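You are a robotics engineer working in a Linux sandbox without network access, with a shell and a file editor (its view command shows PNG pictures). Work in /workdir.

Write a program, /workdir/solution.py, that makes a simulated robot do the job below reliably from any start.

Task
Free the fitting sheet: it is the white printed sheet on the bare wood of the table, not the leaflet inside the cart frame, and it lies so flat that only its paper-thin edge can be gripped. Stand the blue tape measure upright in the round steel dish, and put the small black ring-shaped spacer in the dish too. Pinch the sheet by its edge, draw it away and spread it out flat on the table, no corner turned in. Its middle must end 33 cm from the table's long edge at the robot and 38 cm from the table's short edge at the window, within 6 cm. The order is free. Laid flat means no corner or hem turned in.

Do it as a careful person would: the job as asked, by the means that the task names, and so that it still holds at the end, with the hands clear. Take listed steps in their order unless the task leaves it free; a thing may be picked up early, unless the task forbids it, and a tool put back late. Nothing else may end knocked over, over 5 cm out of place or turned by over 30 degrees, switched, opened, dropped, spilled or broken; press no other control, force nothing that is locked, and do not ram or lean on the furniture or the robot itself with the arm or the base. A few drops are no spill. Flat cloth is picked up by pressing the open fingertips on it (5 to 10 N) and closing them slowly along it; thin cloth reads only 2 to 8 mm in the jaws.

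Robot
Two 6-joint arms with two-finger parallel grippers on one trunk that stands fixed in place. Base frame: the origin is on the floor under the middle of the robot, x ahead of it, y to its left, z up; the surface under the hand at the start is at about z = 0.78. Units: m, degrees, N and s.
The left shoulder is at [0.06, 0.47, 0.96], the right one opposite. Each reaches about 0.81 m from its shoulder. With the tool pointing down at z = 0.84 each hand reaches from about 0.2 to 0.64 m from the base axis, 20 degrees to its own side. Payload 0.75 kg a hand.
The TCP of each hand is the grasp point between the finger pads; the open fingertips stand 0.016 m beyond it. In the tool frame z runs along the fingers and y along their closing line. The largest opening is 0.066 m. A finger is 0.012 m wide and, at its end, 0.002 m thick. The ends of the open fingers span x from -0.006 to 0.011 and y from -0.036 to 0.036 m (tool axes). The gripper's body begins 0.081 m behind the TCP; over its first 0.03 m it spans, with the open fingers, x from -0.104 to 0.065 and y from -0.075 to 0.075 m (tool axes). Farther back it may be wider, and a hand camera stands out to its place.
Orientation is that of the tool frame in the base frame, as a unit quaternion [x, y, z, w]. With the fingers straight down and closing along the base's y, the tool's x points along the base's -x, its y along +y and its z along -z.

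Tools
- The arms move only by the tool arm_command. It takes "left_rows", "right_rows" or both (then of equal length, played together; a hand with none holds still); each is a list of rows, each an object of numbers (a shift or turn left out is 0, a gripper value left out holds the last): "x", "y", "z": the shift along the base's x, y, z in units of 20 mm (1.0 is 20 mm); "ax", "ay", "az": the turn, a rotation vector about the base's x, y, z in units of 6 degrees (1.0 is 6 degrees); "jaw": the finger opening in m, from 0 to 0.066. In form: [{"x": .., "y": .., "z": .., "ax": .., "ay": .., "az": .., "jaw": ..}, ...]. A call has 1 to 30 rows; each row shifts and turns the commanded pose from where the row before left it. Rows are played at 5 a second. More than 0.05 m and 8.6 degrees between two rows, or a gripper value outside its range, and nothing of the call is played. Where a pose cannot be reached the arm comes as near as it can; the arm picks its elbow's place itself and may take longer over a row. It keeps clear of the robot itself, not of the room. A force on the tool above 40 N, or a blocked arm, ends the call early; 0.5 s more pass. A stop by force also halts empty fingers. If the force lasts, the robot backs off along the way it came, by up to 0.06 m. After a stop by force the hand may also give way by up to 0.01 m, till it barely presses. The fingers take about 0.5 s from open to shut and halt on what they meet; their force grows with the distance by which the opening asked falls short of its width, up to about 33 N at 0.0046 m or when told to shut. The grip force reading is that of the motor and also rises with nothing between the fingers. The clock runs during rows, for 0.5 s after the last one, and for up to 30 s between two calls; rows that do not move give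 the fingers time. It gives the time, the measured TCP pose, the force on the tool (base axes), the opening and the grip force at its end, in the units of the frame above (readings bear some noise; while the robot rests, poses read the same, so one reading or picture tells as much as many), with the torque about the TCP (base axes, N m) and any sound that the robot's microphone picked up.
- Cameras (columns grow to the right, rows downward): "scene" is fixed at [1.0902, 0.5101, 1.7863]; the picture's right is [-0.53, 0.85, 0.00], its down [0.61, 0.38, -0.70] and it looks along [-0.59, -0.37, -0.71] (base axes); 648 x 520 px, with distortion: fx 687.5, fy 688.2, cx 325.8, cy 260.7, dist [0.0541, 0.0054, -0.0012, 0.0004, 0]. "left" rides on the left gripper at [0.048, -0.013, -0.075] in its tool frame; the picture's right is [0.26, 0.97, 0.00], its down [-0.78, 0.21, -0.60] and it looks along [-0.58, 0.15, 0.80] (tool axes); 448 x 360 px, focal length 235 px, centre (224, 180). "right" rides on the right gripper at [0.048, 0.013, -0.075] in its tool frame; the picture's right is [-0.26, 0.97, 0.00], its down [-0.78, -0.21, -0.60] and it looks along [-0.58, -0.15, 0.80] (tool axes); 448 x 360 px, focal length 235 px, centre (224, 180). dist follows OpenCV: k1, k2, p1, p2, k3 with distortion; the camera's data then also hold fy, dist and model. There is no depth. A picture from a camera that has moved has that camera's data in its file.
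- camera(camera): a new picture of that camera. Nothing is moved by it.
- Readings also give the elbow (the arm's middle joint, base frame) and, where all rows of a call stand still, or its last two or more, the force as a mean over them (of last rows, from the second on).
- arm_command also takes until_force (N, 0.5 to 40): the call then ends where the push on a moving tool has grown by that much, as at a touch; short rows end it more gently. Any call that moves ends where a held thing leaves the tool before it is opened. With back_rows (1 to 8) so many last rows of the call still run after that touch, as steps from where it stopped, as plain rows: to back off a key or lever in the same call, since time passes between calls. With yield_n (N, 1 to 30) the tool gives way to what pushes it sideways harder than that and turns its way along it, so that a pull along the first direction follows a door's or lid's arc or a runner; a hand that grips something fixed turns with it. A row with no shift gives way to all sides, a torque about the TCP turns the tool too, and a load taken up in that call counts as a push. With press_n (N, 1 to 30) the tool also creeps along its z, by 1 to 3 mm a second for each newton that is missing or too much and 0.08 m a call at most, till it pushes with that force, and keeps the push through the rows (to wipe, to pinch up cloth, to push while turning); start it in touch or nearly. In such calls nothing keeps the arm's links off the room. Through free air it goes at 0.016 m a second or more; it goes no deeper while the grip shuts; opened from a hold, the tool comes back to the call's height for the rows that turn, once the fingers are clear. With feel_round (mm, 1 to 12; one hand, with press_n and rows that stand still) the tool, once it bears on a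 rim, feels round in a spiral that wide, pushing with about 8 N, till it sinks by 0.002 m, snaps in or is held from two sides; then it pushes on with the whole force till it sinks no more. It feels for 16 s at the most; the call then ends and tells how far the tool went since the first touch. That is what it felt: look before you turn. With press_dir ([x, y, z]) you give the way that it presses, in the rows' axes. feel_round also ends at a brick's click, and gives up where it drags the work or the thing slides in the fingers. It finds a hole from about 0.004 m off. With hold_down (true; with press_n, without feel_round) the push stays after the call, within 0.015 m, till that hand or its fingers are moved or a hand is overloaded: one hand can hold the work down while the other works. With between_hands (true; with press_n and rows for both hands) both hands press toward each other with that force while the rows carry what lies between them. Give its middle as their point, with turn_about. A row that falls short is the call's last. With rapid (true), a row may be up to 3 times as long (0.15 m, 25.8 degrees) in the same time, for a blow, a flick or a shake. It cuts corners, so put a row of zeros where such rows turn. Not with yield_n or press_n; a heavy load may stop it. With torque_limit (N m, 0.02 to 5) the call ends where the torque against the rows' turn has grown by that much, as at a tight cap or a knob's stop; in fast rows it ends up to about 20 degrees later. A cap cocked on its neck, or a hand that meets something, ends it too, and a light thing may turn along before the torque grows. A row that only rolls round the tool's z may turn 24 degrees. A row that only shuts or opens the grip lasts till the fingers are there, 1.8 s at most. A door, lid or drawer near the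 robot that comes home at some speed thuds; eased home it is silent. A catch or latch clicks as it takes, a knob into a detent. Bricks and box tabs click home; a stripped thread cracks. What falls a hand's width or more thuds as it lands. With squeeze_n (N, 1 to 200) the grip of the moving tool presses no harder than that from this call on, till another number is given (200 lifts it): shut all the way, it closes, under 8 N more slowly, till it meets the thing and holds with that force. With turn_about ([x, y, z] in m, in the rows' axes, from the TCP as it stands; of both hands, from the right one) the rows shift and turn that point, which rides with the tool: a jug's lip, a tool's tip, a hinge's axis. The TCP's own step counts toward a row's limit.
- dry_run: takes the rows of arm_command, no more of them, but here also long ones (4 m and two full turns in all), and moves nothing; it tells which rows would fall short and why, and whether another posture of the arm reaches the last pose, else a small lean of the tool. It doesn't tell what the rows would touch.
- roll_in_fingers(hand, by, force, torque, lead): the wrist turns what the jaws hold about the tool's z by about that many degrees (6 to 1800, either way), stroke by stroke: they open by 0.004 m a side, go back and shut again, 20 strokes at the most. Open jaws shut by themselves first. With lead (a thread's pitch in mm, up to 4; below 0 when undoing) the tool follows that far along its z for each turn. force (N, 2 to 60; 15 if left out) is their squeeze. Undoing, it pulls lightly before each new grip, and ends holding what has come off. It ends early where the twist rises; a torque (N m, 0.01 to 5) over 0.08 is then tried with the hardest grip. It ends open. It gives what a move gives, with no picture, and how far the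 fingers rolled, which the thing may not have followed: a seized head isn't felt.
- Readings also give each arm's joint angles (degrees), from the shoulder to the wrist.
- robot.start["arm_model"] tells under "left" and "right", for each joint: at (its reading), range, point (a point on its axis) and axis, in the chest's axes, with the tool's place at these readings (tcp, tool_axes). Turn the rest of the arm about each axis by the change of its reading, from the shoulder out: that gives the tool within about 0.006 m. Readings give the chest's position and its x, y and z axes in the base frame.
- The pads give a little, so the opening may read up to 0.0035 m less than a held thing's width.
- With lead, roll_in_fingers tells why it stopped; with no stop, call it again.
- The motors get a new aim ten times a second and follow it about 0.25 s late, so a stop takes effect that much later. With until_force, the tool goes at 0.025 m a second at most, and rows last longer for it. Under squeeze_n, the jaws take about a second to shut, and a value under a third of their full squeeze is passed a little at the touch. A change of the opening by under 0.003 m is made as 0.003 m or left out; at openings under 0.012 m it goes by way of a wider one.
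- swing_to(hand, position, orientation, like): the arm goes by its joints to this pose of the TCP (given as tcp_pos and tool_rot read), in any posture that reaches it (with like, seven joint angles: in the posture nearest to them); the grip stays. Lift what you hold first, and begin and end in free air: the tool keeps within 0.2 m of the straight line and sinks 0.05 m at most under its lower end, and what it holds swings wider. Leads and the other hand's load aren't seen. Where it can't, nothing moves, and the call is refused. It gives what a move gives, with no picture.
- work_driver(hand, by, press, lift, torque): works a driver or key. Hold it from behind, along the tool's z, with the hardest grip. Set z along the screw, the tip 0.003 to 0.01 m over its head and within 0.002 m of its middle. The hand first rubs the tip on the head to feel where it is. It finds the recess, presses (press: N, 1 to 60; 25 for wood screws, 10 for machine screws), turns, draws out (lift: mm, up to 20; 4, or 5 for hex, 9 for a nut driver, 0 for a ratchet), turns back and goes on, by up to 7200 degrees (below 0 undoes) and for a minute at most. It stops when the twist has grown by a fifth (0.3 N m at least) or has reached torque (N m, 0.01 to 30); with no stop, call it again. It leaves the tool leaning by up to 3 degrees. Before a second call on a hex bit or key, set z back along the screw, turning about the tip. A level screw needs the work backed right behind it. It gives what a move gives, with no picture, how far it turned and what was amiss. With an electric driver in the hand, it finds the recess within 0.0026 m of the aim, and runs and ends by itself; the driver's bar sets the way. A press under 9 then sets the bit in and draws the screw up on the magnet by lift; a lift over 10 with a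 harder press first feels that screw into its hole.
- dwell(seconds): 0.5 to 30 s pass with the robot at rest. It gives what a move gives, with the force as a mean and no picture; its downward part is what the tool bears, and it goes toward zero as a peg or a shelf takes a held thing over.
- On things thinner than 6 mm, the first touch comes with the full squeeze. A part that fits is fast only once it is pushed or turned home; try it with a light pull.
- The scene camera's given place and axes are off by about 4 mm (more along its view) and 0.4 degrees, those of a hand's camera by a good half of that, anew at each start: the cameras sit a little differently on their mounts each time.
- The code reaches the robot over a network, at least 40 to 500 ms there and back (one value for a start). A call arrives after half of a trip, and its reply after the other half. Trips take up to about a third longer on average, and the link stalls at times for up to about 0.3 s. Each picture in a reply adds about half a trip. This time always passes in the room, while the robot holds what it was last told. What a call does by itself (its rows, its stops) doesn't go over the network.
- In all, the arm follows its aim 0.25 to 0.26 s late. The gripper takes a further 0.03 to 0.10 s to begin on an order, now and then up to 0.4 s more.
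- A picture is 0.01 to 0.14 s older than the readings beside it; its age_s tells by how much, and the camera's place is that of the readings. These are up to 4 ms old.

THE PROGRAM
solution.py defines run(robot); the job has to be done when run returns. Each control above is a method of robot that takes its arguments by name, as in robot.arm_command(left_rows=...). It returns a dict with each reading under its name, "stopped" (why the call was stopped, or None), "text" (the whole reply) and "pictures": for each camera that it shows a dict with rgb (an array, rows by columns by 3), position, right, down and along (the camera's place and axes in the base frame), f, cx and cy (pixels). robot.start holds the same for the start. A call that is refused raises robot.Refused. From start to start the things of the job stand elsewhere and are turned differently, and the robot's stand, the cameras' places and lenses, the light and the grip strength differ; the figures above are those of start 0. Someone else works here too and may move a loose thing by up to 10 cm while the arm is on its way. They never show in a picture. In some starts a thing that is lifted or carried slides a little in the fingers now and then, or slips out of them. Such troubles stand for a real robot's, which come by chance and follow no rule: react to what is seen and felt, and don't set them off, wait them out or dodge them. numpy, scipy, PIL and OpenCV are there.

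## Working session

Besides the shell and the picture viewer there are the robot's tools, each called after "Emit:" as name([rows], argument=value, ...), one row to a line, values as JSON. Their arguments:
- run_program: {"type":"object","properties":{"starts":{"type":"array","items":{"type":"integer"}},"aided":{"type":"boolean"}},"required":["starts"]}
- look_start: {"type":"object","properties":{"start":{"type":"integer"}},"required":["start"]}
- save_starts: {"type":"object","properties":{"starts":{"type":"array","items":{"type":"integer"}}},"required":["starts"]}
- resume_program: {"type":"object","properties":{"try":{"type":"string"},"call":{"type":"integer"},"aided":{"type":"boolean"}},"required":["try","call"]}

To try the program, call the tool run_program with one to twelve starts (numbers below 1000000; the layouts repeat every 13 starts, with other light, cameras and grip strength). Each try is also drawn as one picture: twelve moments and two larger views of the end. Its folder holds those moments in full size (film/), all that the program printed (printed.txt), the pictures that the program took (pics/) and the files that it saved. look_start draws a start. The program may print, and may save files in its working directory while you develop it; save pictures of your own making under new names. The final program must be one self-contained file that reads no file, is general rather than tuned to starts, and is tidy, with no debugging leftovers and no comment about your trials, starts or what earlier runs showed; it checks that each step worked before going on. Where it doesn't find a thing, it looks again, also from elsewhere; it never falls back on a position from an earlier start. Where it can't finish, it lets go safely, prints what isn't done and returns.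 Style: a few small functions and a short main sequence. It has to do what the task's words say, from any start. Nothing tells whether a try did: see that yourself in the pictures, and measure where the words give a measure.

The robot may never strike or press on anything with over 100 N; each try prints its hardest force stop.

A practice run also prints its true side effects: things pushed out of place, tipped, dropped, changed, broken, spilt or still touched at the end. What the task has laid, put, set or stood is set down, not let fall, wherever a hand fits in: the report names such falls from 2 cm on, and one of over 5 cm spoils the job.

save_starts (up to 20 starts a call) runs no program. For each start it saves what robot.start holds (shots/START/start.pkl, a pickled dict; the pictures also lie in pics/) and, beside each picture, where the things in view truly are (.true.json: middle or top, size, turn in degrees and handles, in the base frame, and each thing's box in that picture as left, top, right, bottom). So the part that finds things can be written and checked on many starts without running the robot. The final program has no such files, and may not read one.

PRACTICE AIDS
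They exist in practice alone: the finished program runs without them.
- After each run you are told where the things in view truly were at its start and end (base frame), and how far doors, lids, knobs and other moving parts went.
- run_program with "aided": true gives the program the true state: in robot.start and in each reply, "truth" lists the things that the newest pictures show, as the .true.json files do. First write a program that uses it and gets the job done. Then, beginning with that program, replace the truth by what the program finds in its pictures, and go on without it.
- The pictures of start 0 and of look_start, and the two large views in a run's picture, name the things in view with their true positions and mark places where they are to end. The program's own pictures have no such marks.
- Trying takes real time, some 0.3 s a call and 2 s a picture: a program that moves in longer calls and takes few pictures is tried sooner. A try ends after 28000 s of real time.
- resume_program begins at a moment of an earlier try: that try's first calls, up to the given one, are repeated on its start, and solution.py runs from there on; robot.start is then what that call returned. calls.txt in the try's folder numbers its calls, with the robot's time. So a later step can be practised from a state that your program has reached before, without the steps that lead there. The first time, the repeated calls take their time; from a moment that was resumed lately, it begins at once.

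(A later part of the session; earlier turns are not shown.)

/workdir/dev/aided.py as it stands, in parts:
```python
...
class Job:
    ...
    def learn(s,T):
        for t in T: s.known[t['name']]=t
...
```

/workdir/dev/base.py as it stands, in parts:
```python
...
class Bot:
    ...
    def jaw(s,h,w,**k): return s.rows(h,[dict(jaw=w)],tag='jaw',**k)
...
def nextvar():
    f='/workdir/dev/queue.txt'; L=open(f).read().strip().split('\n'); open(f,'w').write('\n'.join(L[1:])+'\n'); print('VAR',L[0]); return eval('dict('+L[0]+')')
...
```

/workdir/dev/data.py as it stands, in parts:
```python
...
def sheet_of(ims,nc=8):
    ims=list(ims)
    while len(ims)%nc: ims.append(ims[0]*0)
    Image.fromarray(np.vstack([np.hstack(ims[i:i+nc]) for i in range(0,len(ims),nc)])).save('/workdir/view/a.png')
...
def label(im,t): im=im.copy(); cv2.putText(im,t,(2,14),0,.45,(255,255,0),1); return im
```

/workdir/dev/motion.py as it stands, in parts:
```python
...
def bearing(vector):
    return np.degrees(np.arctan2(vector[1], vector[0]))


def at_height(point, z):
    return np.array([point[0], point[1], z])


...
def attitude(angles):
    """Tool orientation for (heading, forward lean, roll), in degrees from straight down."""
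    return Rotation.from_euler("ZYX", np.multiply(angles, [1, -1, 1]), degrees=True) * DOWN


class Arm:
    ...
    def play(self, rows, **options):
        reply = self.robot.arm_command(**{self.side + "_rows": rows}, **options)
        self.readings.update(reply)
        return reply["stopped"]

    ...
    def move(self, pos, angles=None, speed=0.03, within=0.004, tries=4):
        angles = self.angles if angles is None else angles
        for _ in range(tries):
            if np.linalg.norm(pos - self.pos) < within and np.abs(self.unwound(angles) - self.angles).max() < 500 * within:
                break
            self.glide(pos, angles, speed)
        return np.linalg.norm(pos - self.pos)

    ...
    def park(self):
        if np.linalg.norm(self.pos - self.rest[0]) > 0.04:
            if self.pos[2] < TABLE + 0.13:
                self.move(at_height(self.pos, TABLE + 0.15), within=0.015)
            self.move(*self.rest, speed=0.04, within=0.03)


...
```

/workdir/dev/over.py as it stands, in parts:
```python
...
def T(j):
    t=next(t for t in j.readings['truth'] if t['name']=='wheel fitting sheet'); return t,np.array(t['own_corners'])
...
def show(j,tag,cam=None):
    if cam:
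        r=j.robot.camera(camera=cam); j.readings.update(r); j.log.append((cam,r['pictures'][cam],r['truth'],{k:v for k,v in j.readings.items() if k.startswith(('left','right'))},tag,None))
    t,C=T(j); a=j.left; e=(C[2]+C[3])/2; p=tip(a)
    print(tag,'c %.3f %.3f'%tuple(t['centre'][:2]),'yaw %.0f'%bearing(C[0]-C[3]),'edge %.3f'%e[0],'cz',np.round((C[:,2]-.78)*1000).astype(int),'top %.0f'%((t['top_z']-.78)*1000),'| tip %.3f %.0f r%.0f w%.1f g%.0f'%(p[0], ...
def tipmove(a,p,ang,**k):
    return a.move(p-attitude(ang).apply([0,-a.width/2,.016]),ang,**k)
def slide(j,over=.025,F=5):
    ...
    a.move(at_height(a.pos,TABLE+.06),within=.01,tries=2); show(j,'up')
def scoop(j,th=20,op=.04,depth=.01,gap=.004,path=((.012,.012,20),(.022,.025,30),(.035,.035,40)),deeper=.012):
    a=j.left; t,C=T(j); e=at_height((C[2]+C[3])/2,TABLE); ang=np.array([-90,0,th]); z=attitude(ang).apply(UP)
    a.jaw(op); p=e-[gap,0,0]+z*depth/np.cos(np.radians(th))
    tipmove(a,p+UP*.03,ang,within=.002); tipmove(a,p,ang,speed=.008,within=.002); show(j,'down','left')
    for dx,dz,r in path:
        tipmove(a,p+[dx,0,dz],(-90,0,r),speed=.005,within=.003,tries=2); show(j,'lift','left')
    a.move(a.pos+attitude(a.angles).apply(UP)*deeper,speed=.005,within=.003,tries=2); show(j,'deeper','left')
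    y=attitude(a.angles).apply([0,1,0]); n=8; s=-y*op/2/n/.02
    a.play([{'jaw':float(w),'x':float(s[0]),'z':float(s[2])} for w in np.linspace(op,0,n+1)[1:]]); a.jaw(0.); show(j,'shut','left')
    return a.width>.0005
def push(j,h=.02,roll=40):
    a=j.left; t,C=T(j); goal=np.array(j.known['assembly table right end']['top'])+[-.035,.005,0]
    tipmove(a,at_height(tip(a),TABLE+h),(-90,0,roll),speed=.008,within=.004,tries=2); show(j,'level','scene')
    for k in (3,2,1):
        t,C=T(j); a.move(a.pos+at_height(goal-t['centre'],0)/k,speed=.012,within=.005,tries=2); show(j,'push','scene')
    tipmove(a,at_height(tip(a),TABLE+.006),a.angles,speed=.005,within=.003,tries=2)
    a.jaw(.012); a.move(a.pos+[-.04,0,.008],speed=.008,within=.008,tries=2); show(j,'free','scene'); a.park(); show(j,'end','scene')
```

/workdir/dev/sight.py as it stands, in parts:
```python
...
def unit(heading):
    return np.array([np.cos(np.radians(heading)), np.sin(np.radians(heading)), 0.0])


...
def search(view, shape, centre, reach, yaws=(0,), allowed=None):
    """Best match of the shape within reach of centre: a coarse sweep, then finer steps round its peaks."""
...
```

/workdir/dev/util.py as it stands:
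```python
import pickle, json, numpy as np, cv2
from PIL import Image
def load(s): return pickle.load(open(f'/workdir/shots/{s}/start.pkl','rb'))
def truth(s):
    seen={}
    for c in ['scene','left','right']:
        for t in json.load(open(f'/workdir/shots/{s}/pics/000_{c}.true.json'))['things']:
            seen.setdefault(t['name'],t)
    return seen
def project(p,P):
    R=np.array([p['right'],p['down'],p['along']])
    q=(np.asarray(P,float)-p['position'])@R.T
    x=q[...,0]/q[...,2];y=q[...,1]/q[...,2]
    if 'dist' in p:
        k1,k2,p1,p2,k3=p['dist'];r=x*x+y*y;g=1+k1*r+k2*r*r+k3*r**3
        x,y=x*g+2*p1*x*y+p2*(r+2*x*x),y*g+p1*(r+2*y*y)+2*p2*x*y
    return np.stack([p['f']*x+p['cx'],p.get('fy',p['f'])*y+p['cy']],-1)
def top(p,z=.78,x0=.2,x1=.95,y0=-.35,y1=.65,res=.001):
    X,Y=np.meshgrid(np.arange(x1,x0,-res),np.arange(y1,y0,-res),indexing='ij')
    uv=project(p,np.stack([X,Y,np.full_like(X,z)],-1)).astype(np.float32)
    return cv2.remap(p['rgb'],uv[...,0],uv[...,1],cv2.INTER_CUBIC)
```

Emit:
resume_program(try="030_start3", call=131, aided=true)

```text
start 3: the program ran to its end; ended at 199 s after 34 calls; force stops 0; side effects: none; picture: runs/040_start3/film.png
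truly, at the start (base frame, m): tape measure middle [0.367, 0.205, 0.814], turned 169.0 degrees; parts dish top [0.38, -0.19, 0.802], turned 90.0 degrees; wheel spacer middle [0.479, 0.034, 0.791], turned 86.0 degrees; wheel fitting sheet middle [0.415, 0.085, 0.78], its own corners [[0.533, -0.049, 0.78], [0.513, 0.234, 0.78], [0.297, 0.219, 0.78], [0.317, -0.064, 0.78]], 100% lying open; assembly table right end top [0.61, 0.09, 0.78], turned 90.0 degrees; steel parts dish middle [0.38, -0.19, 0.809], turned 90.0 degrees; lock nut middle [0.513, -0.268, 0.849], turned 90.0 degrees; tow handle middle [0.762, 0.35, 0.793], turned 90.0 degrees
truly, at the end (base frame, m): tape measure middle [0.395, -0.184, 0.836], turned 90.0 degrees; parts dish top [0.38, -0.19, 0.802], turned 90.0 degrees; wheel spacer middle [0.352, -0.189, 0.813], turned 24.0 degrees; wheel fitting sheet middle [0.403, 0.094, 0.78], its own corners [[0.523, -0.038, 0.78], [0.497, 0.245, 0.78], [0.282, 0.225, 0.78], [0.308, -0.058, 0.78]], 100% lying open; assembly table right end top [0.61, 0.09, 0.78], turned 90.0 degrees; steel parts dish middle [0.38, -0.19, 0.809], turned 90.0 degrees; lock nut middle [0.513, -0.268, 0.849], turned 90.0 degrees; tow handle middle [0.762, 0.35, 0.793], turned 90.0 degrees
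pressed c 0.421 0.094 yaw 6 edge 0.314 cz [0 0 0 0] top 0 | tip 0.365 -0 r0 w0.0 g26
slid c 0.371 0.093 yaw 6 edge 0.264 cz [ 0  0 -1  0] top 0 | tip 0.316 0 r1 w0.0 g26
slid c 0.362 0.092 yaw 6 edge 0.255 cz [ 0  0 -1  0] top 0 | tip 0.306 0 r1 w0.0 g26
up c 0.358 0.095 yaw 5 edge 0.251 cz [ 0  0 -1  0] top 0 | tip 0.305 43 r1 w0.0 g25
VAR th=20
down c 0.358 0.095 yaw 5 edge 0.251 cz [ 0  0 -1  0] top 0 | tip 0.249 -9 r20 w39.9 g0
lift c 0.368 0.095 yaw 5 edge 0.260 cz [0 0 3 1] top 5 | tip 0.262 -2 r20 w39.9 g0
lift c 0.378 0.094 yaw 6 edge 0.271 cz [ 0  0 16  9] top 17 | tip 0.272 15 r30 w39.9 g0
lift c 0.388 0.094 yaw 6 edge 0.283 cz [ 0  0 30 22] top 30 | tip 0.285 28 r40 w39.9 g0
deeper c 0.397 0.095 yaw 4 edge 0.291 cz [ 0  0 21 11] top 21 | tip 0.293 19 r40 w39.9 g0
shut c 0.403 0.094 yaw 5 edge 0.295 cz [0 0 0 0] top 0 | tip 0.300 24 r40 w0.0 g26
```

```bash
cd /workdir; cat > dev/lv.py <<'E'
import sys,pickle; sys.path.insert(0,'/workdir/dev')
from data import *
L=pickle.load(open(f'/workdir/runs/{sys.argv[1]}/log.pkl','rb'))
cam=sys.argv[2] if len(sys.argv)>2 else 'left'
ims=[label(cv2.resize((255*(e[1]['rgb']/255.)**.7).astype(np.uint8),(448,360)),'%d %s'%(i,e[4])) for i,e in enumerate(L) if e[0]==cam or cam=='all']
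if len(sys.argv)>3: ims=eval('ims['+sys.argv[3]+']')
sheet_of(ims,min(4,len(ims)) if len(ims)!=6 else 3)
E
python3 dev/lv.py 040_start3
```

```text
(no output)
```

View /workdir/view/a.png

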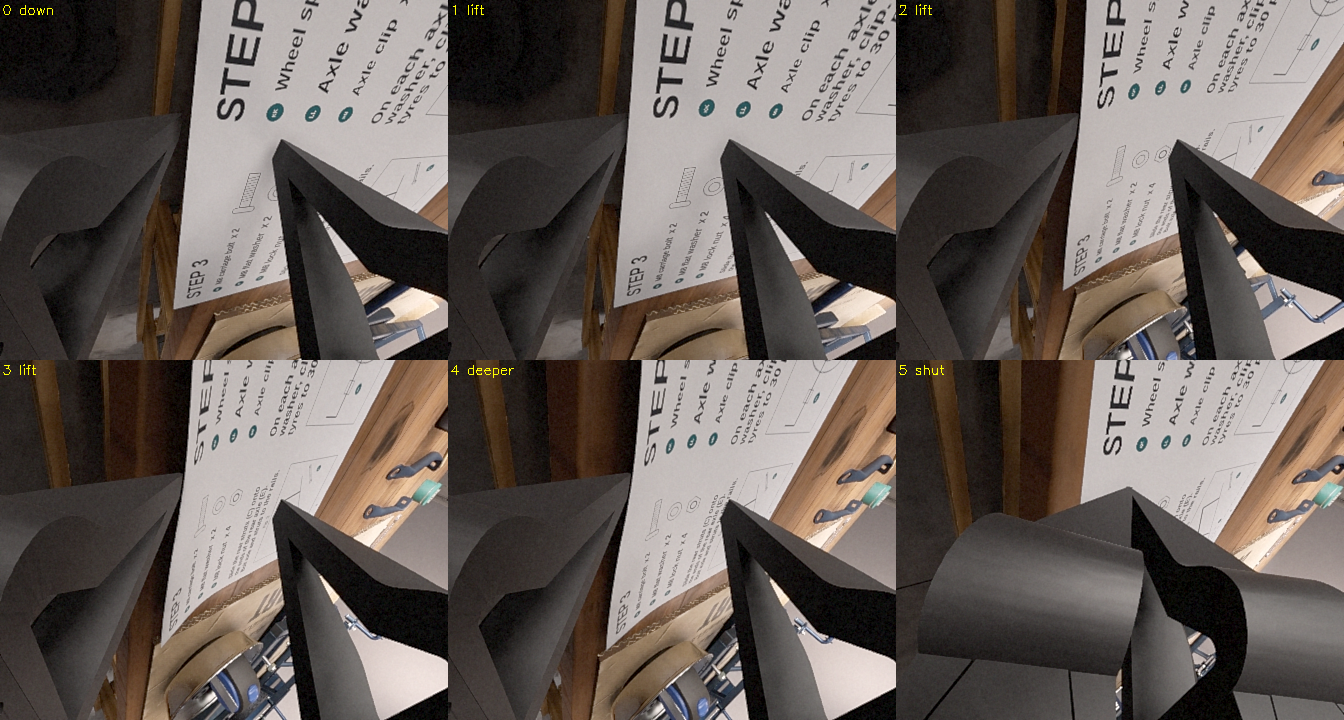

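```bash
cd /workdir; cat runs/040_start3/calls.txt | tail -36 | cut -c1-110; cat > solution.py <<'E'
import sys; sys.path.insert(0,'/workdir/dev')
from over import *
def run(robot):
    j=Job(robot); a=j.left
    for w in (.066,):
      a.jaw(w)
      for x,z in ((.272,.76),(.26,.76),(.25,.76),(.272,.77),(.272,.78)):
        P=[(a.pos,a.angles)]
        for th in range(10,50,2):
            ang=np.array([-90,0,th]); P.append((np.array([x,.09,z])-attitude(ang).apply([0,-w/2,.016]),ang))
        rows=[dict(zip(("x","y","z","ax","ay","az"),map(float,(*(q[0]-p[0])/.02,*(attitude(q[1])*attitude(p[1]).inv()).as_rotvec(degrees=True)/6)))) for p,q in zip(P,P[1:])]
        r=robot.dry_run(left_rows=rows); print(x,z,r['text'][:330])
E
```

```text
130 159.5 s arm_command
131 160.4 s arm_command
132 160.6 s camera
133 162.1 s arm_command
134 163.8 s arm_command
135 164.6 s arm_command
136 167.1 s arm_command
137 168.7 s arm_command
138 169.6 s arm_command
139 170.4 s arm_command
140 173.1 s arm_command
141 175.9 s arm_command
142 177.2 s arm_command
143 178.2 s arm_command
144 179.1 s arm_command
145 180.4 s arm_command
146 181.6 s arm_command
147 182.5 s arm_command
148 183.9 s arm_command
149 185.0 s arm_command
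150 185.1 s camera
151 186.7 s arm_command
152 187.7 s arm_command
153 187.9 s camera
154 189.6 s arm_command
155 190.6 s arm_command
156 190.8 s camera
157 192.1 s arm_command
158 193.2 s arm_command
159 193.3 s camera
160 194.6 s arm_command
161 195.7 s arm_command
162 195.8 s camera
163 198.2 s arm_command
164 199.2 s arm_command
165 199.3 s camera
```

Emit:
resume_program(try="030_start3", call=131, aided=true)

```text
start 3: the program ran to its end; ended at 162 s after 6 calls; force stops 0; side effects: none; picture: runs/041_start3/film.png
truly, at the start (base frame, m): tape measure middle [0.367, 0.205, 0.814], turned 169.0 degrees; parts dish top [0.38, -0.19, 0.802], turned 90.0 degrees; wheel spacer middle [0.479, 0.034, 0.791], turned 86.0 degrees; wheel fitting sheet middle [0.415, 0.085, 0.78], its own corners [[0.533, -0.049, 0.78], [0.513, 0.234, 0.78], [0.297, 0.219, 0.78], [0.317, -0.064, 0.78]], 100% lying open; assembly table right end top [0.61, 0.09, 0.78], turned 90.0 degrees; steel parts dish middle [0.38, -0.19, 0.809], turned 90.0 degrees; lock nut middle [0.513, -0.268, 0.849], turned 90.0 degrees; tow handle middle [0.762, 0.35, 0.793], turned 90.0 degrees
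truly, at the end (base frame, m): tape measure middle [0.395, -0.184, 0.836], turned 90.0 degrees; parts dish top [0.38, -0.19, 0.802], turned 90.0 degrees; wheel spacer middle [0.352, -0.189, 0.813], turned 24.0 degrees; wheel fitting sheet middle [0.42, 0.095, 0.78], its own corners [[0.542, -0.035, 0.78], [0.513, 0.247, 0.78], [0.298, 0.225, 0.78], [0.327, -0.057, 0.78]], 100% lying open; assembly table right end top [0.61, 0.09, 0.78], turned 90.0 degrees; tow handle middle [0.762, 0.35, 0.793], turned 90.0 degrees; rubber mallet middle [0.9, 0.195, 0.809], turned -177.0 degrees; steel parts dish middle [0.38, -0.19, 0.809], turned 90.0 degrees; left rear strut middle [0.824, 0.069, 0.785], turned 123.0 degrees; lock nut middle [0.513, -0.268, 0.849], turned 90.0 degrees; right rear strut middle [0.845, -0.016, 0.785], turned -122.0 degrees
0.272 0.76 left hand would fall short: row 15, 16, 17, 18, 19, 20 (row 15: the arm would meet the robot's body; short by 0.002 m and 4.0 degrees; no clear posture reaches the last pose from here; it does with the tool turned by [0.0, 30.0, 0.0] degrees about the base axes)
0.26 0.76 left hand would fall short: row 12, 13, 14, 15, 16, 17, 18, 19, 20 (row 12: the arm would meet the robot's body; short by 0.002 m and 4.0 degrees; no clear posture reaches the last pose from here; it does with the tool turned by [0.0, 30.0, 0.0] degrees about the base axes)
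0.25 0.76 left hand would fall short: row 9, 10, 11, 12, 13, 14, 15, 16, 17, 18, 19, 20 (row 9: the arm would meet the robot's body; short by 0.002 m and 3.0 degrees; no clear posture reaches the last pose from here; it does with the tool turned by [0.0, 30.0, 0.0] degrees about the base axes)
0.272 0.77 left hand would fall short: row 16, 17, 18, 19, 20 (row 16: the arm would meet the robot's body; short by 0.002 m and 3.0 degrees; no clear posture reaches the last pose from here; it does with the tool turned by [0.0, 15.0, 0.0] degrees about the base axes)
0.272 0.78 left hand would fall short: row 18, 19, 20 (row 18: the arm would meet the robot's body; short by 0.003 m and 4.0 degrees; no clear posture reaches the last pose from here; it does with the tool turned by [0.0, 15.0, 0.0] degrees about the base axes)
```

```bash
cd /workdir; python3 - <<'E'
import re
s=open('dev/over.py').read()
s=s.replace("    a.move(a.pos+attitude(a.angles).apply(UP)*deeper,speed=.005,within=.003,tries=2); show(j,'deeper','left')\n","")
s=s.replace("""    a.play([{'jaw':float(w),'x':float(s[0]),'z':float(s[2])} for w in np.linspace(op,0,n+1)[1:]]); a.jaw(0.); show(j,'shut','left')
""","""    for ws in np.split(np.linspace(op,0,n+1)[1:],2):
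        a.play([{'jaw':float(w),'x':float(s[0]*follow),'z':float(s[2]*follow)} for w in ws]); show(j,'closing','left')
    a.jaw(0.); show(j,'shut','left')
""").replace("deeper=.012","follow=.6")
open('dev/over.py','w').write(s)
E
cat > solution.py <<'E'
import sys; sys.path.insert(0,'/workdir/dev')
from over import *
def run(robot):
    j=Job(robot); j.readings.update(robot.camera(camera='scene')); j.learn(j.readings['truth'])
    try:
        v=nextvar(); slide(j,v.pop('over',.018))
        if scoop(j,**v): push(j)
    finally: pickle.dump(j.log,open('log.pkl','wb'))
E
echo "th=30,op=.06,depth=.016,path=((.008,.008,34),(.016,.018,40),(.03,.03,46))" > dev/queue.txt
```

```text
(no output)
```

Emit:
resume_program(try="030_start3", call=131, aided=true)

```text
start 3: the program ran to its end; ended at 199 s after 36 calls; force stops 0; side effects: none; picture: runs/042_start3/film.png
truly, at the start (base frame, m): tape measure middle [0.367, 0.205, 0.814], turned 169.0 degrees; parts dish top [0.38, -0.19, 0.802], turned 90.0 degrees; wheel spacer middle [0.479, 0.034, 0.791], turned 86.0 degrees; wheel fitting sheet middle [0.415, 0.085, 0.78], its own corners [[0.533, -0.049, 0.78], [0.513, 0.234, 0.78], [0.297, 0.219, 0.78], [0.317, -0.064, 0.78]], 100% lying open; assembly table right end top [0.61, 0.09, 0.78], turned 90.0 degrees; steel parts dish middle [0.38, -0.19, 0.809], turned 90.0 degrees; lock nut middle [0.513, -0.268, 0.849], turned 90.0 degrees; tow handle middle [0.762, 0.35, 0.793], turned 90.0 degrees
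truly, at the end (base frame, m): tape measure middle [0.395, -0.184, 0.836], turned 90.0 degrees; parts dish top [0.38, -0.19, 0.802], turned 90.0 degrees; wheel spacer middle [0.352, -0.189, 0.813], turned 24.0 degrees; wheel fitting sheet middle [0.365, 0.098, 0.78], its own corners [[0.485, -0.035, 0.78], [0.461, 0.248, 0.78], [0.245, 0.23, 0.779], [0.27, -0.053, 0.78]], 100% lying open; assembly table right end top [0.61, 0.09, 0.78], turned 90.0 degrees; steel parts dish middle [0.38, -0.19, 0.809], turned 90.0 degrees; lock nut middle [0.513, -0.268, 0.849], turned 90.0 degrees; tow handle middle [0.762, 0.35, 0.793], turned 90.0 degrees
VAR th=30,op=.06,depth=.016,path=((.008,.008,34),(.016,.018,40),(.03,.03,46))
pressed c 0.420 0.094 yaw 6 edge 0.313 cz [0 0 0 0] top 0 | tip 0.366 -0 r0 w0.0 g26
slid c 0.377 0.095 yaw 7 edge 0.269 cz [0 0 0 0] top 0 | tip 0.322 0 r1 w0.0 g26
slid c 0.369 0.095 yaw 7 edge 0.262 cz [ 0  0 -1  0] top 0 | tip 0.315 0 r1 w0.0 g26
up c 0.365 0.097 yaw 5 edge 0.258 cz [ 0  0 -1  0] top 0 | tip 0.313 43 r1 w0.0 g26
down c 0.365 0.097 yaw 5 edge 0.258 cz [ 0  0 -5  0] top 2 | tip 0.262 -3 r30 w59.4 g0
lift c 0.365 0.098 yaw 5 edge 0.258 cz [ 0  0 -5  0] top 2 | tip 0.262 -3 r30 w59.4 g0
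lift c 0.365 0.098 yaw 5 edge 0.258 cz [ 0  0 -3  0] top 1 | tip 0.275 1 r38 w59.4 g0
lift c 0.365 0.098 yaw 5 edge 0.258 cz [ 0  0 -1  0] top 0 | tip 0.291 13 r46 w59.4 g0
closing c 0.365 0.098 yaw 5 edge 0.258 cz [ 0  0 -1  0] top 0 | tip 0.299 21 r46 w30.0 g0
closing c 0.365 0.098 yaw 5 edge 0.258 cz [ 0  0 -1  0] top 0 | tip 0.309 31 r46 w0.0 g26
shut c 0.365 0.098 yaw 5 edge 0.258 cz [ 0  0 -1  0] top 0 | tip 0.309 31 r46 w0.0 g26
```

```bash
cd /workdir; python3 - <<'E'
s=open('dev/over.py').read()
s=s.replace("tipmove(a,p+UP*.03,ang,within=.002);","tipmove(a,p-z*(depth+.02),ang,within=.002); show(j,'above');")
s=s.replace("'| tip %.3f","j.readings['left_contact_force'],[l[:150] for l in j.readings['text'].split('\\n') if 'short' in l],'| tip %.3f")
s=s.replace("r=j.robot.camera(camera=cam); j.readings.update(r);","r=j.robot.camera(camera=cam); j.readings['truth']=r['truth'];")
open('dev/over.py','w').write(s)
E
echo "th=30,op=.06,depth=.016,path=((.008,.008,34),(.016,.018,40),(.03,.03,46))" > dev/queue.txt
```

```text
(no output)
```

Emit:
resume_program(try="030_start3", call=131, aided=true)

```text
start 3: the program ran to its end; ended at 200 s after 38 calls; force stops 0; side effects: none; picture: runs/043_start3/film.png
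truly, at the start (base frame, m): tape measure middle [0.367, 0.205, 0.814], turned 169.0 degrees; parts dish top [0.38, -0.19, 0.802], turned 90.0 degrees; wheel spacer middle [0.479, 0.034, 0.791], turned 86.0 degrees; wheel fitting sheet middle [0.415, 0.085, 0.78], its own corners [[0.533, -0.049, 0.78], [0.513, 0.234, 0.78], [0.297, 0.219, 0.78], [0.317, -0.064, 0.78]], 100% lying open; assembly table right end top [0.61, 0.09, 0.78], turned 90.0 degrees; steel parts dish middle [0.38, -0.19, 0.809], turned 90.0 degrees; lock nut middle [0.513, -0.268, 0.849], turned 90.0 degrees; tow handle middle [0.762, 0.35, 0.793], turned 90.0 degrees
truly, at the end (base frame, m): tape measure middle [0.395, -0.184, 0.836], turned 90.0 degrees; parts dish top [0.38, -0.19, 0.802], turned 90.0 degrees; wheel spacer middle [0.352, -0.189, 0.813], turned 24.0 degrees; wheel fitting sheet middle [0.401, 0.097, 0.78], its own corners [[0.52, -0.036, 0.78], [0.497, 0.248, 0.78], [0.282, 0.23, 0.78], [0.305, -0.053, 0.78]], 100% lying open; assembly table right end top [0.61, 0.09, 0.78], turned 90.0 degrees; steel parts dish middle [0.38, -0.19, 0.809], turned 90.0 degrees; lock nut middle [0.513, -0.268, 0.849], turned 90.0 degrees; tow handle middle [0.762, 0.35, 0.793], turned 90.0 degrees
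VAR th=30,op=.06,depth=.016,path=((.008,.008,34),(.016,.018,40),(.03,.03,46))
pressed c 0.421 0.094 yaw 6 edge 0.313 cz [0 0 0 0] top 0 [-0.3, 0.0, 13.3] [] | tip 0.367 -0 r1 w0.0 g26
slid c 0.377 0.094 yaw 6 edge 0.269 cz [0 0 0 0] top 0 [12.2, -10.7, 10.4] [] | tip 0.323 0 r1 w0.0 g26
slid c 0.371 0.094 yaw 6 edge 0.264 cz [ 0  0 -1  0] top 0 [11.1, -9.5, 11.1] [] | tip 0.317 0 r1 w0.0 g26
up c 0.365 0.097 yaw 4 edge 0.258 cz [ 0  0 -1  0] top 0 [-1.0, 0.4, -9.1] [] | tip 0.315 42 r1 w0.0 g25
above c 0.365 0.097 yaw 4 edge 0.258 cz [ 0  0 -1  0] top 0 [-0.7, -1.1, -2.2] [] | tip 0.244 17 r30 w59.4 g0
down c 0.365 0.097 yaw 4 edge 0.258 cz [ 0  0 -1  0] top 0 [-2.7, 5.7, 5.5] ["left hand out of reach, approached as far as the arm can: row 1 (row 1: the arm would meet the robot's body; short by 0.006 m and 0.0 degrees)"] | tip 0.256 -1 r30 w59.4 g0
lift c 0.365 0.097 yaw 4 edge 0.258 cz [ 0  0 -1  0] top 0 [-2.8, 4.3, 5.0] ["left hand out of reach, approached as far as the arm can: row 1 (row 1: the arm would meet the robot's body; short by 0.005 m and 1.0 degrees)"] | tip 0.256 -1 r30 w59.4 g0
lift c 0.365 0.097 yaw 4 edge 0.258 cz [ 0  0 -1  0] top 0 [-1.6, 4.3, 4.4] ["left hand out of reach, approached as far as the arm can: row 1 (row 1: the arm would meet the robot's body; short by 0.004 m and 2.0 degrees)"] | tip 0.256 -1 r30 w59.4 g0
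lift c 0.401 0.097 yaw 5 edge 0.293 cz [0 0 0 0] top 0 [1.5, -2.4, 4.6] [] | tip 0.293 13 r46 w59.4 g0
closing c 0.401 0.097 yaw 5 edge 0.293 cz [0 0 0 0] top 0 [1.3, -2.8, 3.8] [] | tip 0.299 20 r46 w30.0 g0
closing c 0.401 0.097 yaw 5 edge 0.293 cz [0 0 0 0] top 0 [1.2, 0.4, 4.2] [] | tip 0.309 30 r46 w0.0 g26
shut c 0.401 0.097 yaw 5 edge 0.293 cz [0 0 0 0] top 0 [0.8, 1.5, 3.8] [] | tip 0.309 30 r46 w0.0 g25
```

```bash
cd /workdir; python3 - <<'E'
s=open('dev/over.py').read()
s=s.replace("[l[:150] for l in j.readings['text'].split('\\n') if 'short' in l]","*['SHORT' for l in j.readings['text'].split('\\n') if 'short' in l]").replace("j.readings['left_contact_force'],","")
s+='''
def nip(j,th=14,op=.06,x=.262,low=-.005,steps=((.036,0,0,14),(.024,0,0,14),(.014,.002,.006,17),(.008,.008,.018,26),(.0,.02,.035,40))):
    a=j.left; t,C=T(j); y=(C[2,1]+C[3,1])/2; ang=np.array([-90,0,th]); z=attitude(ang).apply(UP)
    a.jaw(op); p=np.array([x,y,TABLE+low])-z*.016
    a.move(p-z*.03,ang,within=.002); a.move(p,ang,speed=.008,within=.0015); show(j,'down','left')
    for w,dx,dz,r in steps:
        if dx or dz: a.move(p+[dx,0,dz],(-90,0,r),speed=.005,within=.003,tries=2)
        n=max(int((a.width-w)/.0035),1)
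        for k in range(3):
            if not a.play([{'jaw':float(v)} for v in np.linspace(a.width,w,n+1)[1:]]+[{}]): break
            n=1
        show(j,'w%d'%(w*1000),'left')
    return a.width>.0005
'''
open('dev/over.py','w').write(s)
E
cat > solution.py <<'E'
import sys; sys.path.insert(0,'/workdir/dev')
from over import *
def run(robot):
    j=Job(robot); j.readings.update(robot.camera(camera='scene')); j.learn(j.readings['truth'])
    try:
        v=nextvar(); slide(j,v.pop('over',.036))
        if nip(j,**v): push(j)
    finally: pickle.dump(j.log,open('log.pkl','wb'))
E
echo "th=14" > dev/queue.txt
```

```text
(no output)
```

Emit:
resume_program(try="030_start3", call=131, aided=true)

```text
start 3: the program ran to its end; ended at 225 s after 54 calls; force stops 0; side effects: none; picture: runs/044_start3/film.png
truly, at the start (base frame, m): tape measure middle [0.367, 0.205, 0.814], turned 169.0 degrees; parts dish top [0.38, -0.19, 0.802], turned 90.0 degrees; wheel spacer middle [0.479, 0.034, 0.791], turned 86.0 degrees; wheel fitting sheet middle [0.415, 0.085, 0.78], its own corners [[0.533, -0.049, 0.78], [0.513, 0.234, 0.78], [0.297, 0.219, 0.78], [0.317, -0.064, 0.78]], 100% lying open; assembly table right end top [0.61, 0.09, 0.78], turned 90.0 degrees; steel parts dish middle [0.38, -0.19, 0.809], turned 90.0 degrees; lock nut middle [0.513, -0.268, 0.849], turned 90.0 degrees; tow handle middle [0.762, 0.35, 0.793], turned 90.0 degrees
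truly, at the end (base frame, m): tape measure middle [0.395, -0.184, 0.836], turned 90.0 degrees; parts dish top [0.38, -0.19, 0.802], turned 90.0 degrees; wheel spacer middle [0.352, -0.189, 0.813], turned 24.0 degrees; wheel fitting sheet middle [0.601, 0.102, 0.798], its own corners [[0.645, -0.066, 0.781], [0.743, 0.194, 0.82], [0.542, 0.26, 0.804], [0.454, 0.026, 0.814]], 99% lying open; assembly table right end top [0.61, 0.09, 0.78], turned 90.0 degrees; steel parts dish middle [0.38, -0.19, 0.809], turned 90.0 degrees; lock nut middle [0.513, -0.268, 0.849], turned 90.0 degrees
VAR th=14
pressed c 0.420 0.094 yaw 6 edge 0.313 cz [0 0 0 0] top 0 | tip 0.366 -0 r0 w0.0 g26
slid c 0.360 0.095 yaw 7 edge 0.253 cz [ 0  0 -2  0] top 0 | tip 0.305 0 r1 w0.0 g26
slid c 0.352 0.095 yaw 7 edge 0.244 cz [ 0  0 -4  0] top 1 | tip 0.297 0 r1 w0.0 g26
up c 0.347 0.098 yaw 5 edge 0.240 cz [ 0  0 -6 -1] top 1 | tip 0.295 43 r1 w0.0 g25
down c 0.349 0.095 yaw 5 edge 0.241 cz [ 0  0 -4 -1] top 1 | tip 0.234 -14 r14 w59.4 g0
STOP 189.9  the held thing left t
w36 c 0.346 0.092 yaw 2 edge 0.238 cz [18  4  5  1] top 25 | tip 0.249 -8 r15 w37.2 g0
w24 c 0.340 0.091 yaw -3 edge 0.231 cz [24 48 -6 36] top 48 | tip 0.258 -5 r15 w22.5 g4
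w14 c 0.333 0.089 yaw -4 edge 0.235 cz [ 61  65 -12 -19] top 65 | tip 0.258 -4 r17 w13.2 g2
w8 c 0.352 0.076 yaw -12 edge 0.247 cz [  0  24  23 -29] top 38 | tip 0.270 11 r26 w8.1 g1
w0 c 0.357 0.065 yaw -30 edge 0.271 cz [ 12  99  63 -51] top 99 | tip 0.289 35 r40 w1.5 g33
level c 0.356 0.062 yaw -31 edge 0.270 cz [ 14 100  60 -52] top 100 SHORT | tip 0.288 34 r40 w1.5 g33
push c 0.412 0.063 yaw -38 edge 0.319 cz [ 8 91 62 -7] top 91 | tip 0.359 32 r40 w1.5 g33
push c 0.498 0.083 yaw -30 edge 0.399 cz [ 20 125  56   0] top 125 | tip 0.440 31 r40 w1.5 g34
push c 0.574 0.095 yaw -29 edge 0.475 cz [ 17 117  53   0] top 117 | tip 0.515 29 r40 w1.5 g33
free c 0.601 0.102 yaw -26 edge 0.498 cz [ 1 40 24 34] top 40 | tip 0.468 3 r39 w12.6 g0
end c 0.601 0.102 yaw -26 edge 0.498 cz [ 1 40 24 34] top 40 | tip 0.160 272 r2 w12.6 g0
```

```bash
cd /workdir; python3 dev/lv.py $(ls runs | tail -1) left :6
```

```text
(no output)
```

View /workdir/view/a.png

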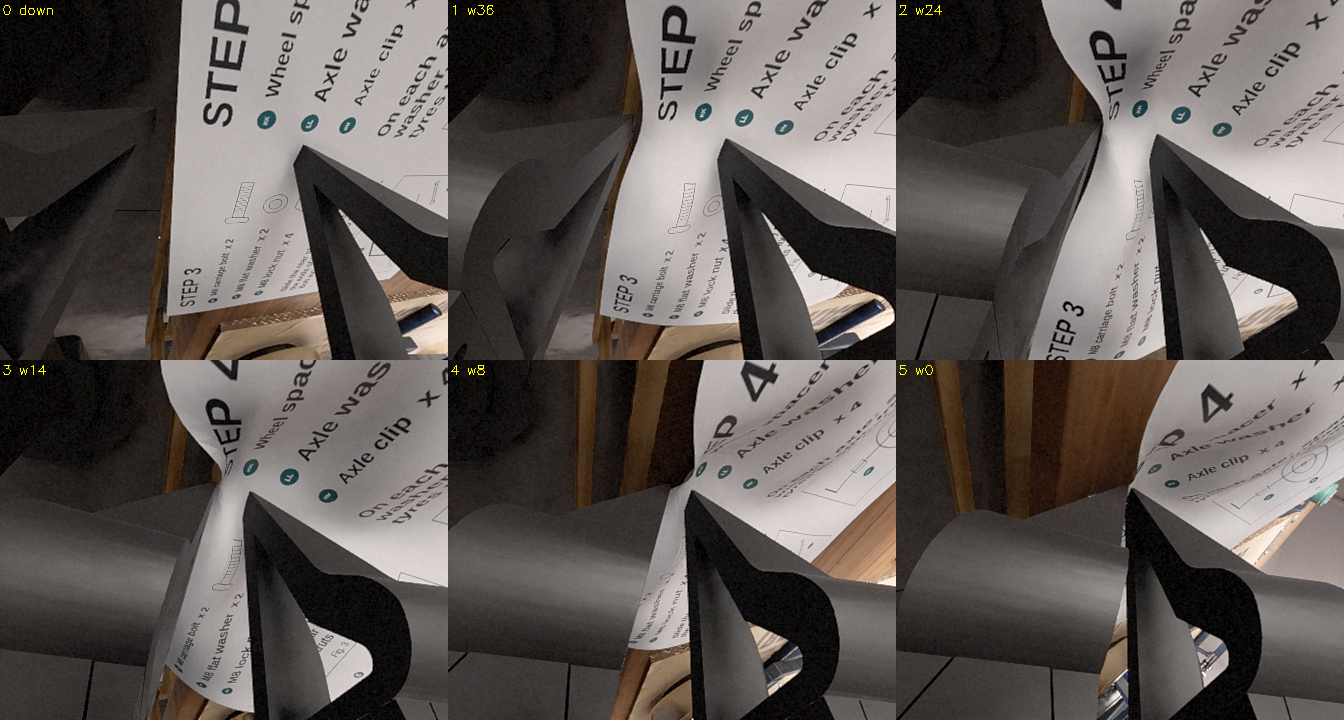

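```bash
cd /workdir; cat > solution.py <<'E'
import sys,re; sys.path.insert(0,'/workdir/dev')
from over import *
def run(robot):
    j=Job(robot); a=j.left; a.jaw(.06)
    for y in (.22,.32):
     for h in (0,20,45):
      for lean in (0,-15):
       out=[]
       for x,z in ((.25,.79),(.26,.79),(.27,.79),(.27,.81),(.47,.80)):
        P=[(a.pos,a.angles),(np.array([x,y,.9]),np.array([h,lean,0]))]
        for th in range(10,64,3): P.append((np.array([x,y,z]),np.array([h,lean,-th])))
        rows=[dict(zip(("x","y","z","ax","ay","az"),map(float,(*(q[0]-p[0])/.02,*(attitude(q[1])*attitude(p[1]).inv()).as_rotvec(degrees=True)/6)))) for p,q in zip(P,P[1:])]
        t=robot.dry_run(left_rows=rows)['text']; m=re.search(r'\(row (\d+): (.{0,30})',t)
        out.append('%d %s'%(7+3*(int(m[1])-2),m[2][-14:]) if m else 'all')
       print(y,h,lean,out)
E
```

```text
(no output)
```

Emit:
resume_program(try="030_start3", call=131, aided=true)

```text
start 3: the program ran to its end; ended at 170 s after 61 calls; force stops 0; side effects: none; picture: runs/045_start3/film.png
truly, at the start (base frame, m): tape measure middle [0.367, 0.205, 0.814], turned 169.0 degrees; parts dish top [0.38, -0.19, 0.802], turned 90.0 degrees; wheel spacer middle [0.479, 0.034, 0.791], turned 86.0 degrees; wheel fitting sheet middle [0.415, 0.085, 0.78], its own corners [[0.533, -0.049, 0.78], [0.513, 0.234, 0.78], [0.297, 0.219, 0.78], [0.317, -0.064, 0.78]], 100% lying open; assembly table right end top [0.61, 0.09, 0.78], turned 90.0 degrees; steel parts dish middle [0.38, -0.19, 0.809], turned 90.0 degrees; lock nut middle [0.513, -0.268, 0.849], turned 90.0 degrees; tow handle middle [0.762, 0.35, 0.793], turned 90.0 degrees
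truly, at the end (base frame, m): tape measure middle [0.395, -0.184, 0.836], turned 90.0 degrees; parts dish top [0.38, -0.19, 0.802], turned 90.0 degrees; wheel spacer middle [0.352, -0.189, 0.813], turned 24.0 degrees; wheel fitting sheet middle [0.42, 0.095, 0.78], its own corners [[0.542, -0.035, 0.78], [0.513, 0.247, 0.78], [0.298, 0.225, 0.78], [0.327, -0.057, 0.78]], 100% lying open; assembly table right end top [0.61, 0.09, 0.78], turned 90.0 degrees; tow handle middle [0.762, 0.35, 0.793], turned 90.0 degrees; rubber mallet middle [0.9, 0.195, 0.809], turned -177.0 degrees; left rear strut middle [0.824, 0.069, 0.785], turned 123.0 degrees; steel parts dish middle [0.38, -0.19, 0.809], turned 90.0 degrees; lock nut middle [0.513, -0.268, 0.849], turned 90.0 degrees; right rear strut middle [0.845, -0.016, 0.785], turned -122.0 degrees
0.22 0 0 ['all', 'all', 'all', 'all', 'all']
0.22 0 -15 ['all', 'all', 'all', 'all', 'all']
0.22 20 0 ['all', 'all', 'all', 'all', 'all']
0.22 20 -15 ['all', 'all', 'all', 'all', 'all']
0.22 45 0 ["25 et the robot's", '28 nd (1 is at th', '28 nd (1 is at th', '31 nd (1 is at th', 'all']
0.22 45 -15 ["28 et the robot's", "37 et the robot's", "49 et the robot's", "49 et the robot's", 'all']
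0.32 0 0 ['all', 'all', 'all', 'all', 'all']
0.32 0 -15 ['all', 'all', 'all', 'all', 'all']
0.32 20 0 ["58 et the robot's", 'all', 'all', 'all', 'all']
0.32 20 -15 ['all', 'all', 'all', 'all', 'all']
0.32 45 0 ['22 ke that pose f', '22 ke that pose f', '22 ke that pose f', '28 ke that pose f', 'all']
0.32 45 -15 ["28 et the robot's", "37 et the robot's", "49 et the robot's", "49 et the robot's", 'all']
```

```bash
cd /workdir; cat >> dev/over.py <<'E'
def tip(a): return a.pos+attitude(a.angles).apply([0,a.width/2,.016])
def tipmove(a,p,ang,**k):
    return a.move(p-attitude(ang).apply([0,a.width/2,.016]),ang,**k)
def nip(j,th=32,h=30,lean=0,op=.06,depth=.018,side=.008,gap=.005,steps=((.04,.004),(.024,.010),(.012,.010),(0,.008))):
    a=j.left; t,C=T(j); ang=np.array([h,lean,-th]); z=attitude(ang).apply(UP)
    a.jaw(op); p=at_height(C[2],TABLE)+unit(h)*side+unit(h+90)*gap+z*depth/-z[2]
    tipmove(a,p-z*(depth+.025),ang,within=.002); show(j,'above','left'); tipmove(a,p,ang,speed=.008,within=.002); show(j,'down','left')
    for w,dz in steps:
        n=max(int((a.width-w)/.0035),1)
        if a.play([{'jaw':float(v),'z':dz/n/.02} for v in np.linspace(a.width,w,n+1)[1:]]+[{}]): a.jaw(w)
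        show(j,'w%d'%(w*1000),'left')
    return a.width>.0005
def push(j,h=.02,roll=None):
    a=j.left; t,C=T(j); goal=np.array(j.known['assembly table right end']['top'])+[-.035,.005,0]; ang=a.angles
    if roll is not None: ang[2]=-roll
    tipmove(a,at_height(tip(a),TABLE+h),ang,speed=.008,within=.004,tries=2); show(j,'level','scene')
    for k in (4,3,2,1):
        t,C=T(j); ang[0]-=np.clip(bearing(C[0]-C[3])-2,-7,7); a.move(at_height(a.pos+(goal-t['centre'])/k,TABLE+h+.014),ang,speed=.012,within=.005,tries=2); show(j,'push','scene')
    tipmove(a,at_height(tip(a),TABLE+.012),a.angles,speed=.005,within=.003,tries=2)
    a.jaw(.02); a.move(a.pos-.04*attitude(a.angles).apply(UP),speed=.008,within=.008,tries=2); show(j,'free','scene'); a.park(); show(j,'end','scene')
E
cat > solution.py <<'E'
import sys; sys.path.insert(0,'/workdir/dev')
from over import *
def run(robot):
    j=Job(robot); j.readings.update(robot.camera(camera='scene')); j.learn(j.readings['truth'])
    try:
        v=nextvar(); slide(j,v.pop('over',.026))
        if nip(j,**v): push(j)
    finally: pickle.dump(j.log,open('log.pkl','wb'))
E
echo "th=32" > dev/queue.txt
```

```text
(no output)
```

Emit:
resume_program(try="030_start3", call=131, aided=true)

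```text
start 3: the program ran to its end; ended at 219 s after 48 calls; force stops 0; side effects: none; picture: runs/046_start3/film.png
truly, at the start (base frame, m): tape measure middle [0.367, 0.205, 0.814], turned 169.0 degrees; parts dish top [0.38, -0.19, 0.802], turned 90.0 degrees; wheel spacer middle [0.479, 0.034, 0.791], turned 86.0 degrees; wheel fitting sheet middle [0.415, 0.085, 0.78], its own corners [[0.533, -0.049, 0.78], [0.513, 0.234, 0.78], [0.297, 0.219, 0.78], [0.317, -0.064, 0.78]], 100% lying open; assembly table right end top [0.61, 0.09, 0.78], turned 90.0 degrees; steel parts dish middle [0.38, -0.19, 0.809], turned 90.0 degrees; lock nut middle [0.513, -0.268, 0.849], turned 90.0 degrees; tow handle middle [0.762, 0.35, 0.793], turned 90.0 degrees
truly, at the end (base frame, m): tape measure middle [0.395, -0.184, 0.836], turned 90.0 degrees; parts dish top [0.38, -0.19, 0.802], turned 90.0 degrees; wheel spacer middle [0.352, -0.189, 0.813], turned 24.0 degrees; wheel fitting sheet middle [0.573, 0.082, 0.781], its own corners [[0.668, -0.069, 0.78], [0.693, 0.214, 0.78], [0.479, 0.233, 0.786], [0.453, -0.05, 0.78]], 100% lying open; assembly table right end top [0.61, 0.09, 0.78], turned 90.0 degrees; steel parts dish middle [0.38, -0.19, 0.809], turned 90.0 degrees; lock nut middle [0.513, -0.268, 0.849], turned 90.0 degrees
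VAR th=32
pressed c 0.420 0.094 yaw 6 edge 0.313 cz [0 0 0 0] top 0 | tip 0.366 -0 r0 w0.0 g26
slid c 0.370 0.095 yaw 7 edge 0.262 cz [ 0  0 -1  0] top 0 | tip 0.315 0 r1 w0.0 g26
slid c 0.361 0.094 yaw 7 edge 0.254 cz [ 0  0 -1  0] top 1 | tip 0.306 0 r1 w0.0 g26
up c 0.356 0.097 yaw 5 edge 0.248 cz [ 0  0 -2  0] top 0 | tip 0.304 43 r1 w0.0 g26
above c 0.356 0.097 yaw 5 edge 0.248 cz [ 0  0 -2  0] top 0 SHORT | tip 0.237 32 r-30 w59.4 g0
down c 0.356 0.097 yaw 5 edge 0.248 cz [ 0  0 -2  0] top 0 | tip 0.248 -18 r-33 w59.4 g0
w40 c 0.358 0.095 yaw 5 edge 0.251 cz [0 0 1 0] top 1 | tip 0.251 -14 r-31 w39.6 g0
w24 c 0.360 0.092 yaw 6 edge 0.253 cz [ 0  0 15  0] top 15 | tip 0.253 -2 r-31 w23.7 g0
w12 c 0.360 0.091 yaw 6 edge 0.255 cz [ 0  0 27  0] top 27 | tip 0.255 11 r-31 w12.0 g0
w0 c 0.363 0.103 yaw 10 edge 0.262 cz [ 0  8 38  0] top 38 | tip 0.257 21 r-31 w1.5 g34
level c 0.363 0.103 yaw 10 edge 0.262 cz [ 0  8 38  0] top 38 | tip 0.257 21 r-31 w1.5 g34
push c 0.399 0.086 yaw 1 edge 0.295 cz [ 0 10 38  0] top 38 | tip 0.310 21 r-31 w1.5 g33
push c 0.463 0.095 yaw 5 edge 0.360 cz [ 0 11 37  0] top 37 | tip 0.367 20 r-30 w1.5 g33
push c 0.513 0.088 yaw 2 edge 0.409 cz [ 0 10 36  0] top 36 | tip 0.422 19 r-31 w1.5 g33
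push c 0.573 0.094 yaw 1 edge 0.470 cz [ 0 11 36  0] top 36 | tip 0.484 19 r-31 w1.5 g33
free c 0.573 0.082 yaw -5 edge 0.466 cz [0 0 6 0] top 6 | tip 0.475 43 r-31 w20.4 g0
end c 0.573 0.082 yaw -5 edge 0.466 cz [0 0 6 0] top 6 | tip 0.174 265 r-2 w20.4 g0
```

```bash
cd /workdir; python3 dev/lv.py $(ls runs | tail -1) all :12
```

```text
(no output)
```

View /workdir/view/a.png

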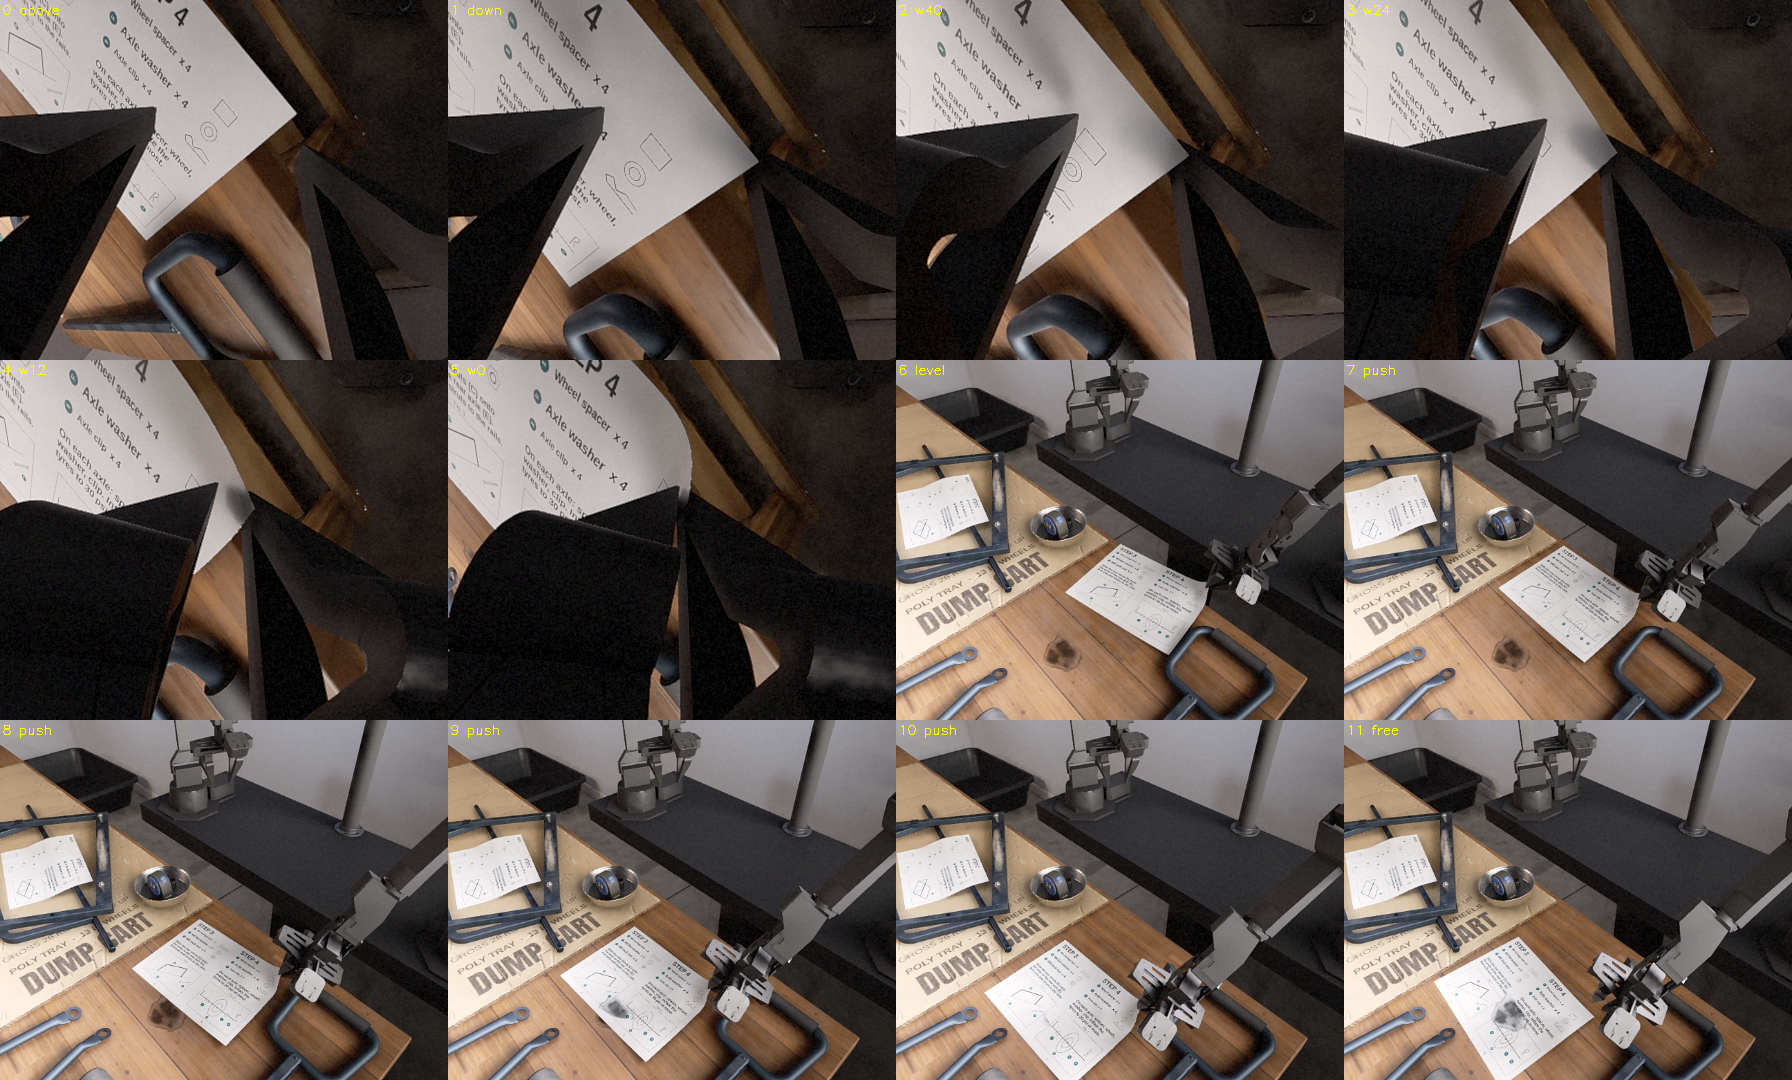

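```bash
cd /workdir; printf "th=32\nth=32\nth=32\n" > dev/queue.txt
```

```text
(no output)
```

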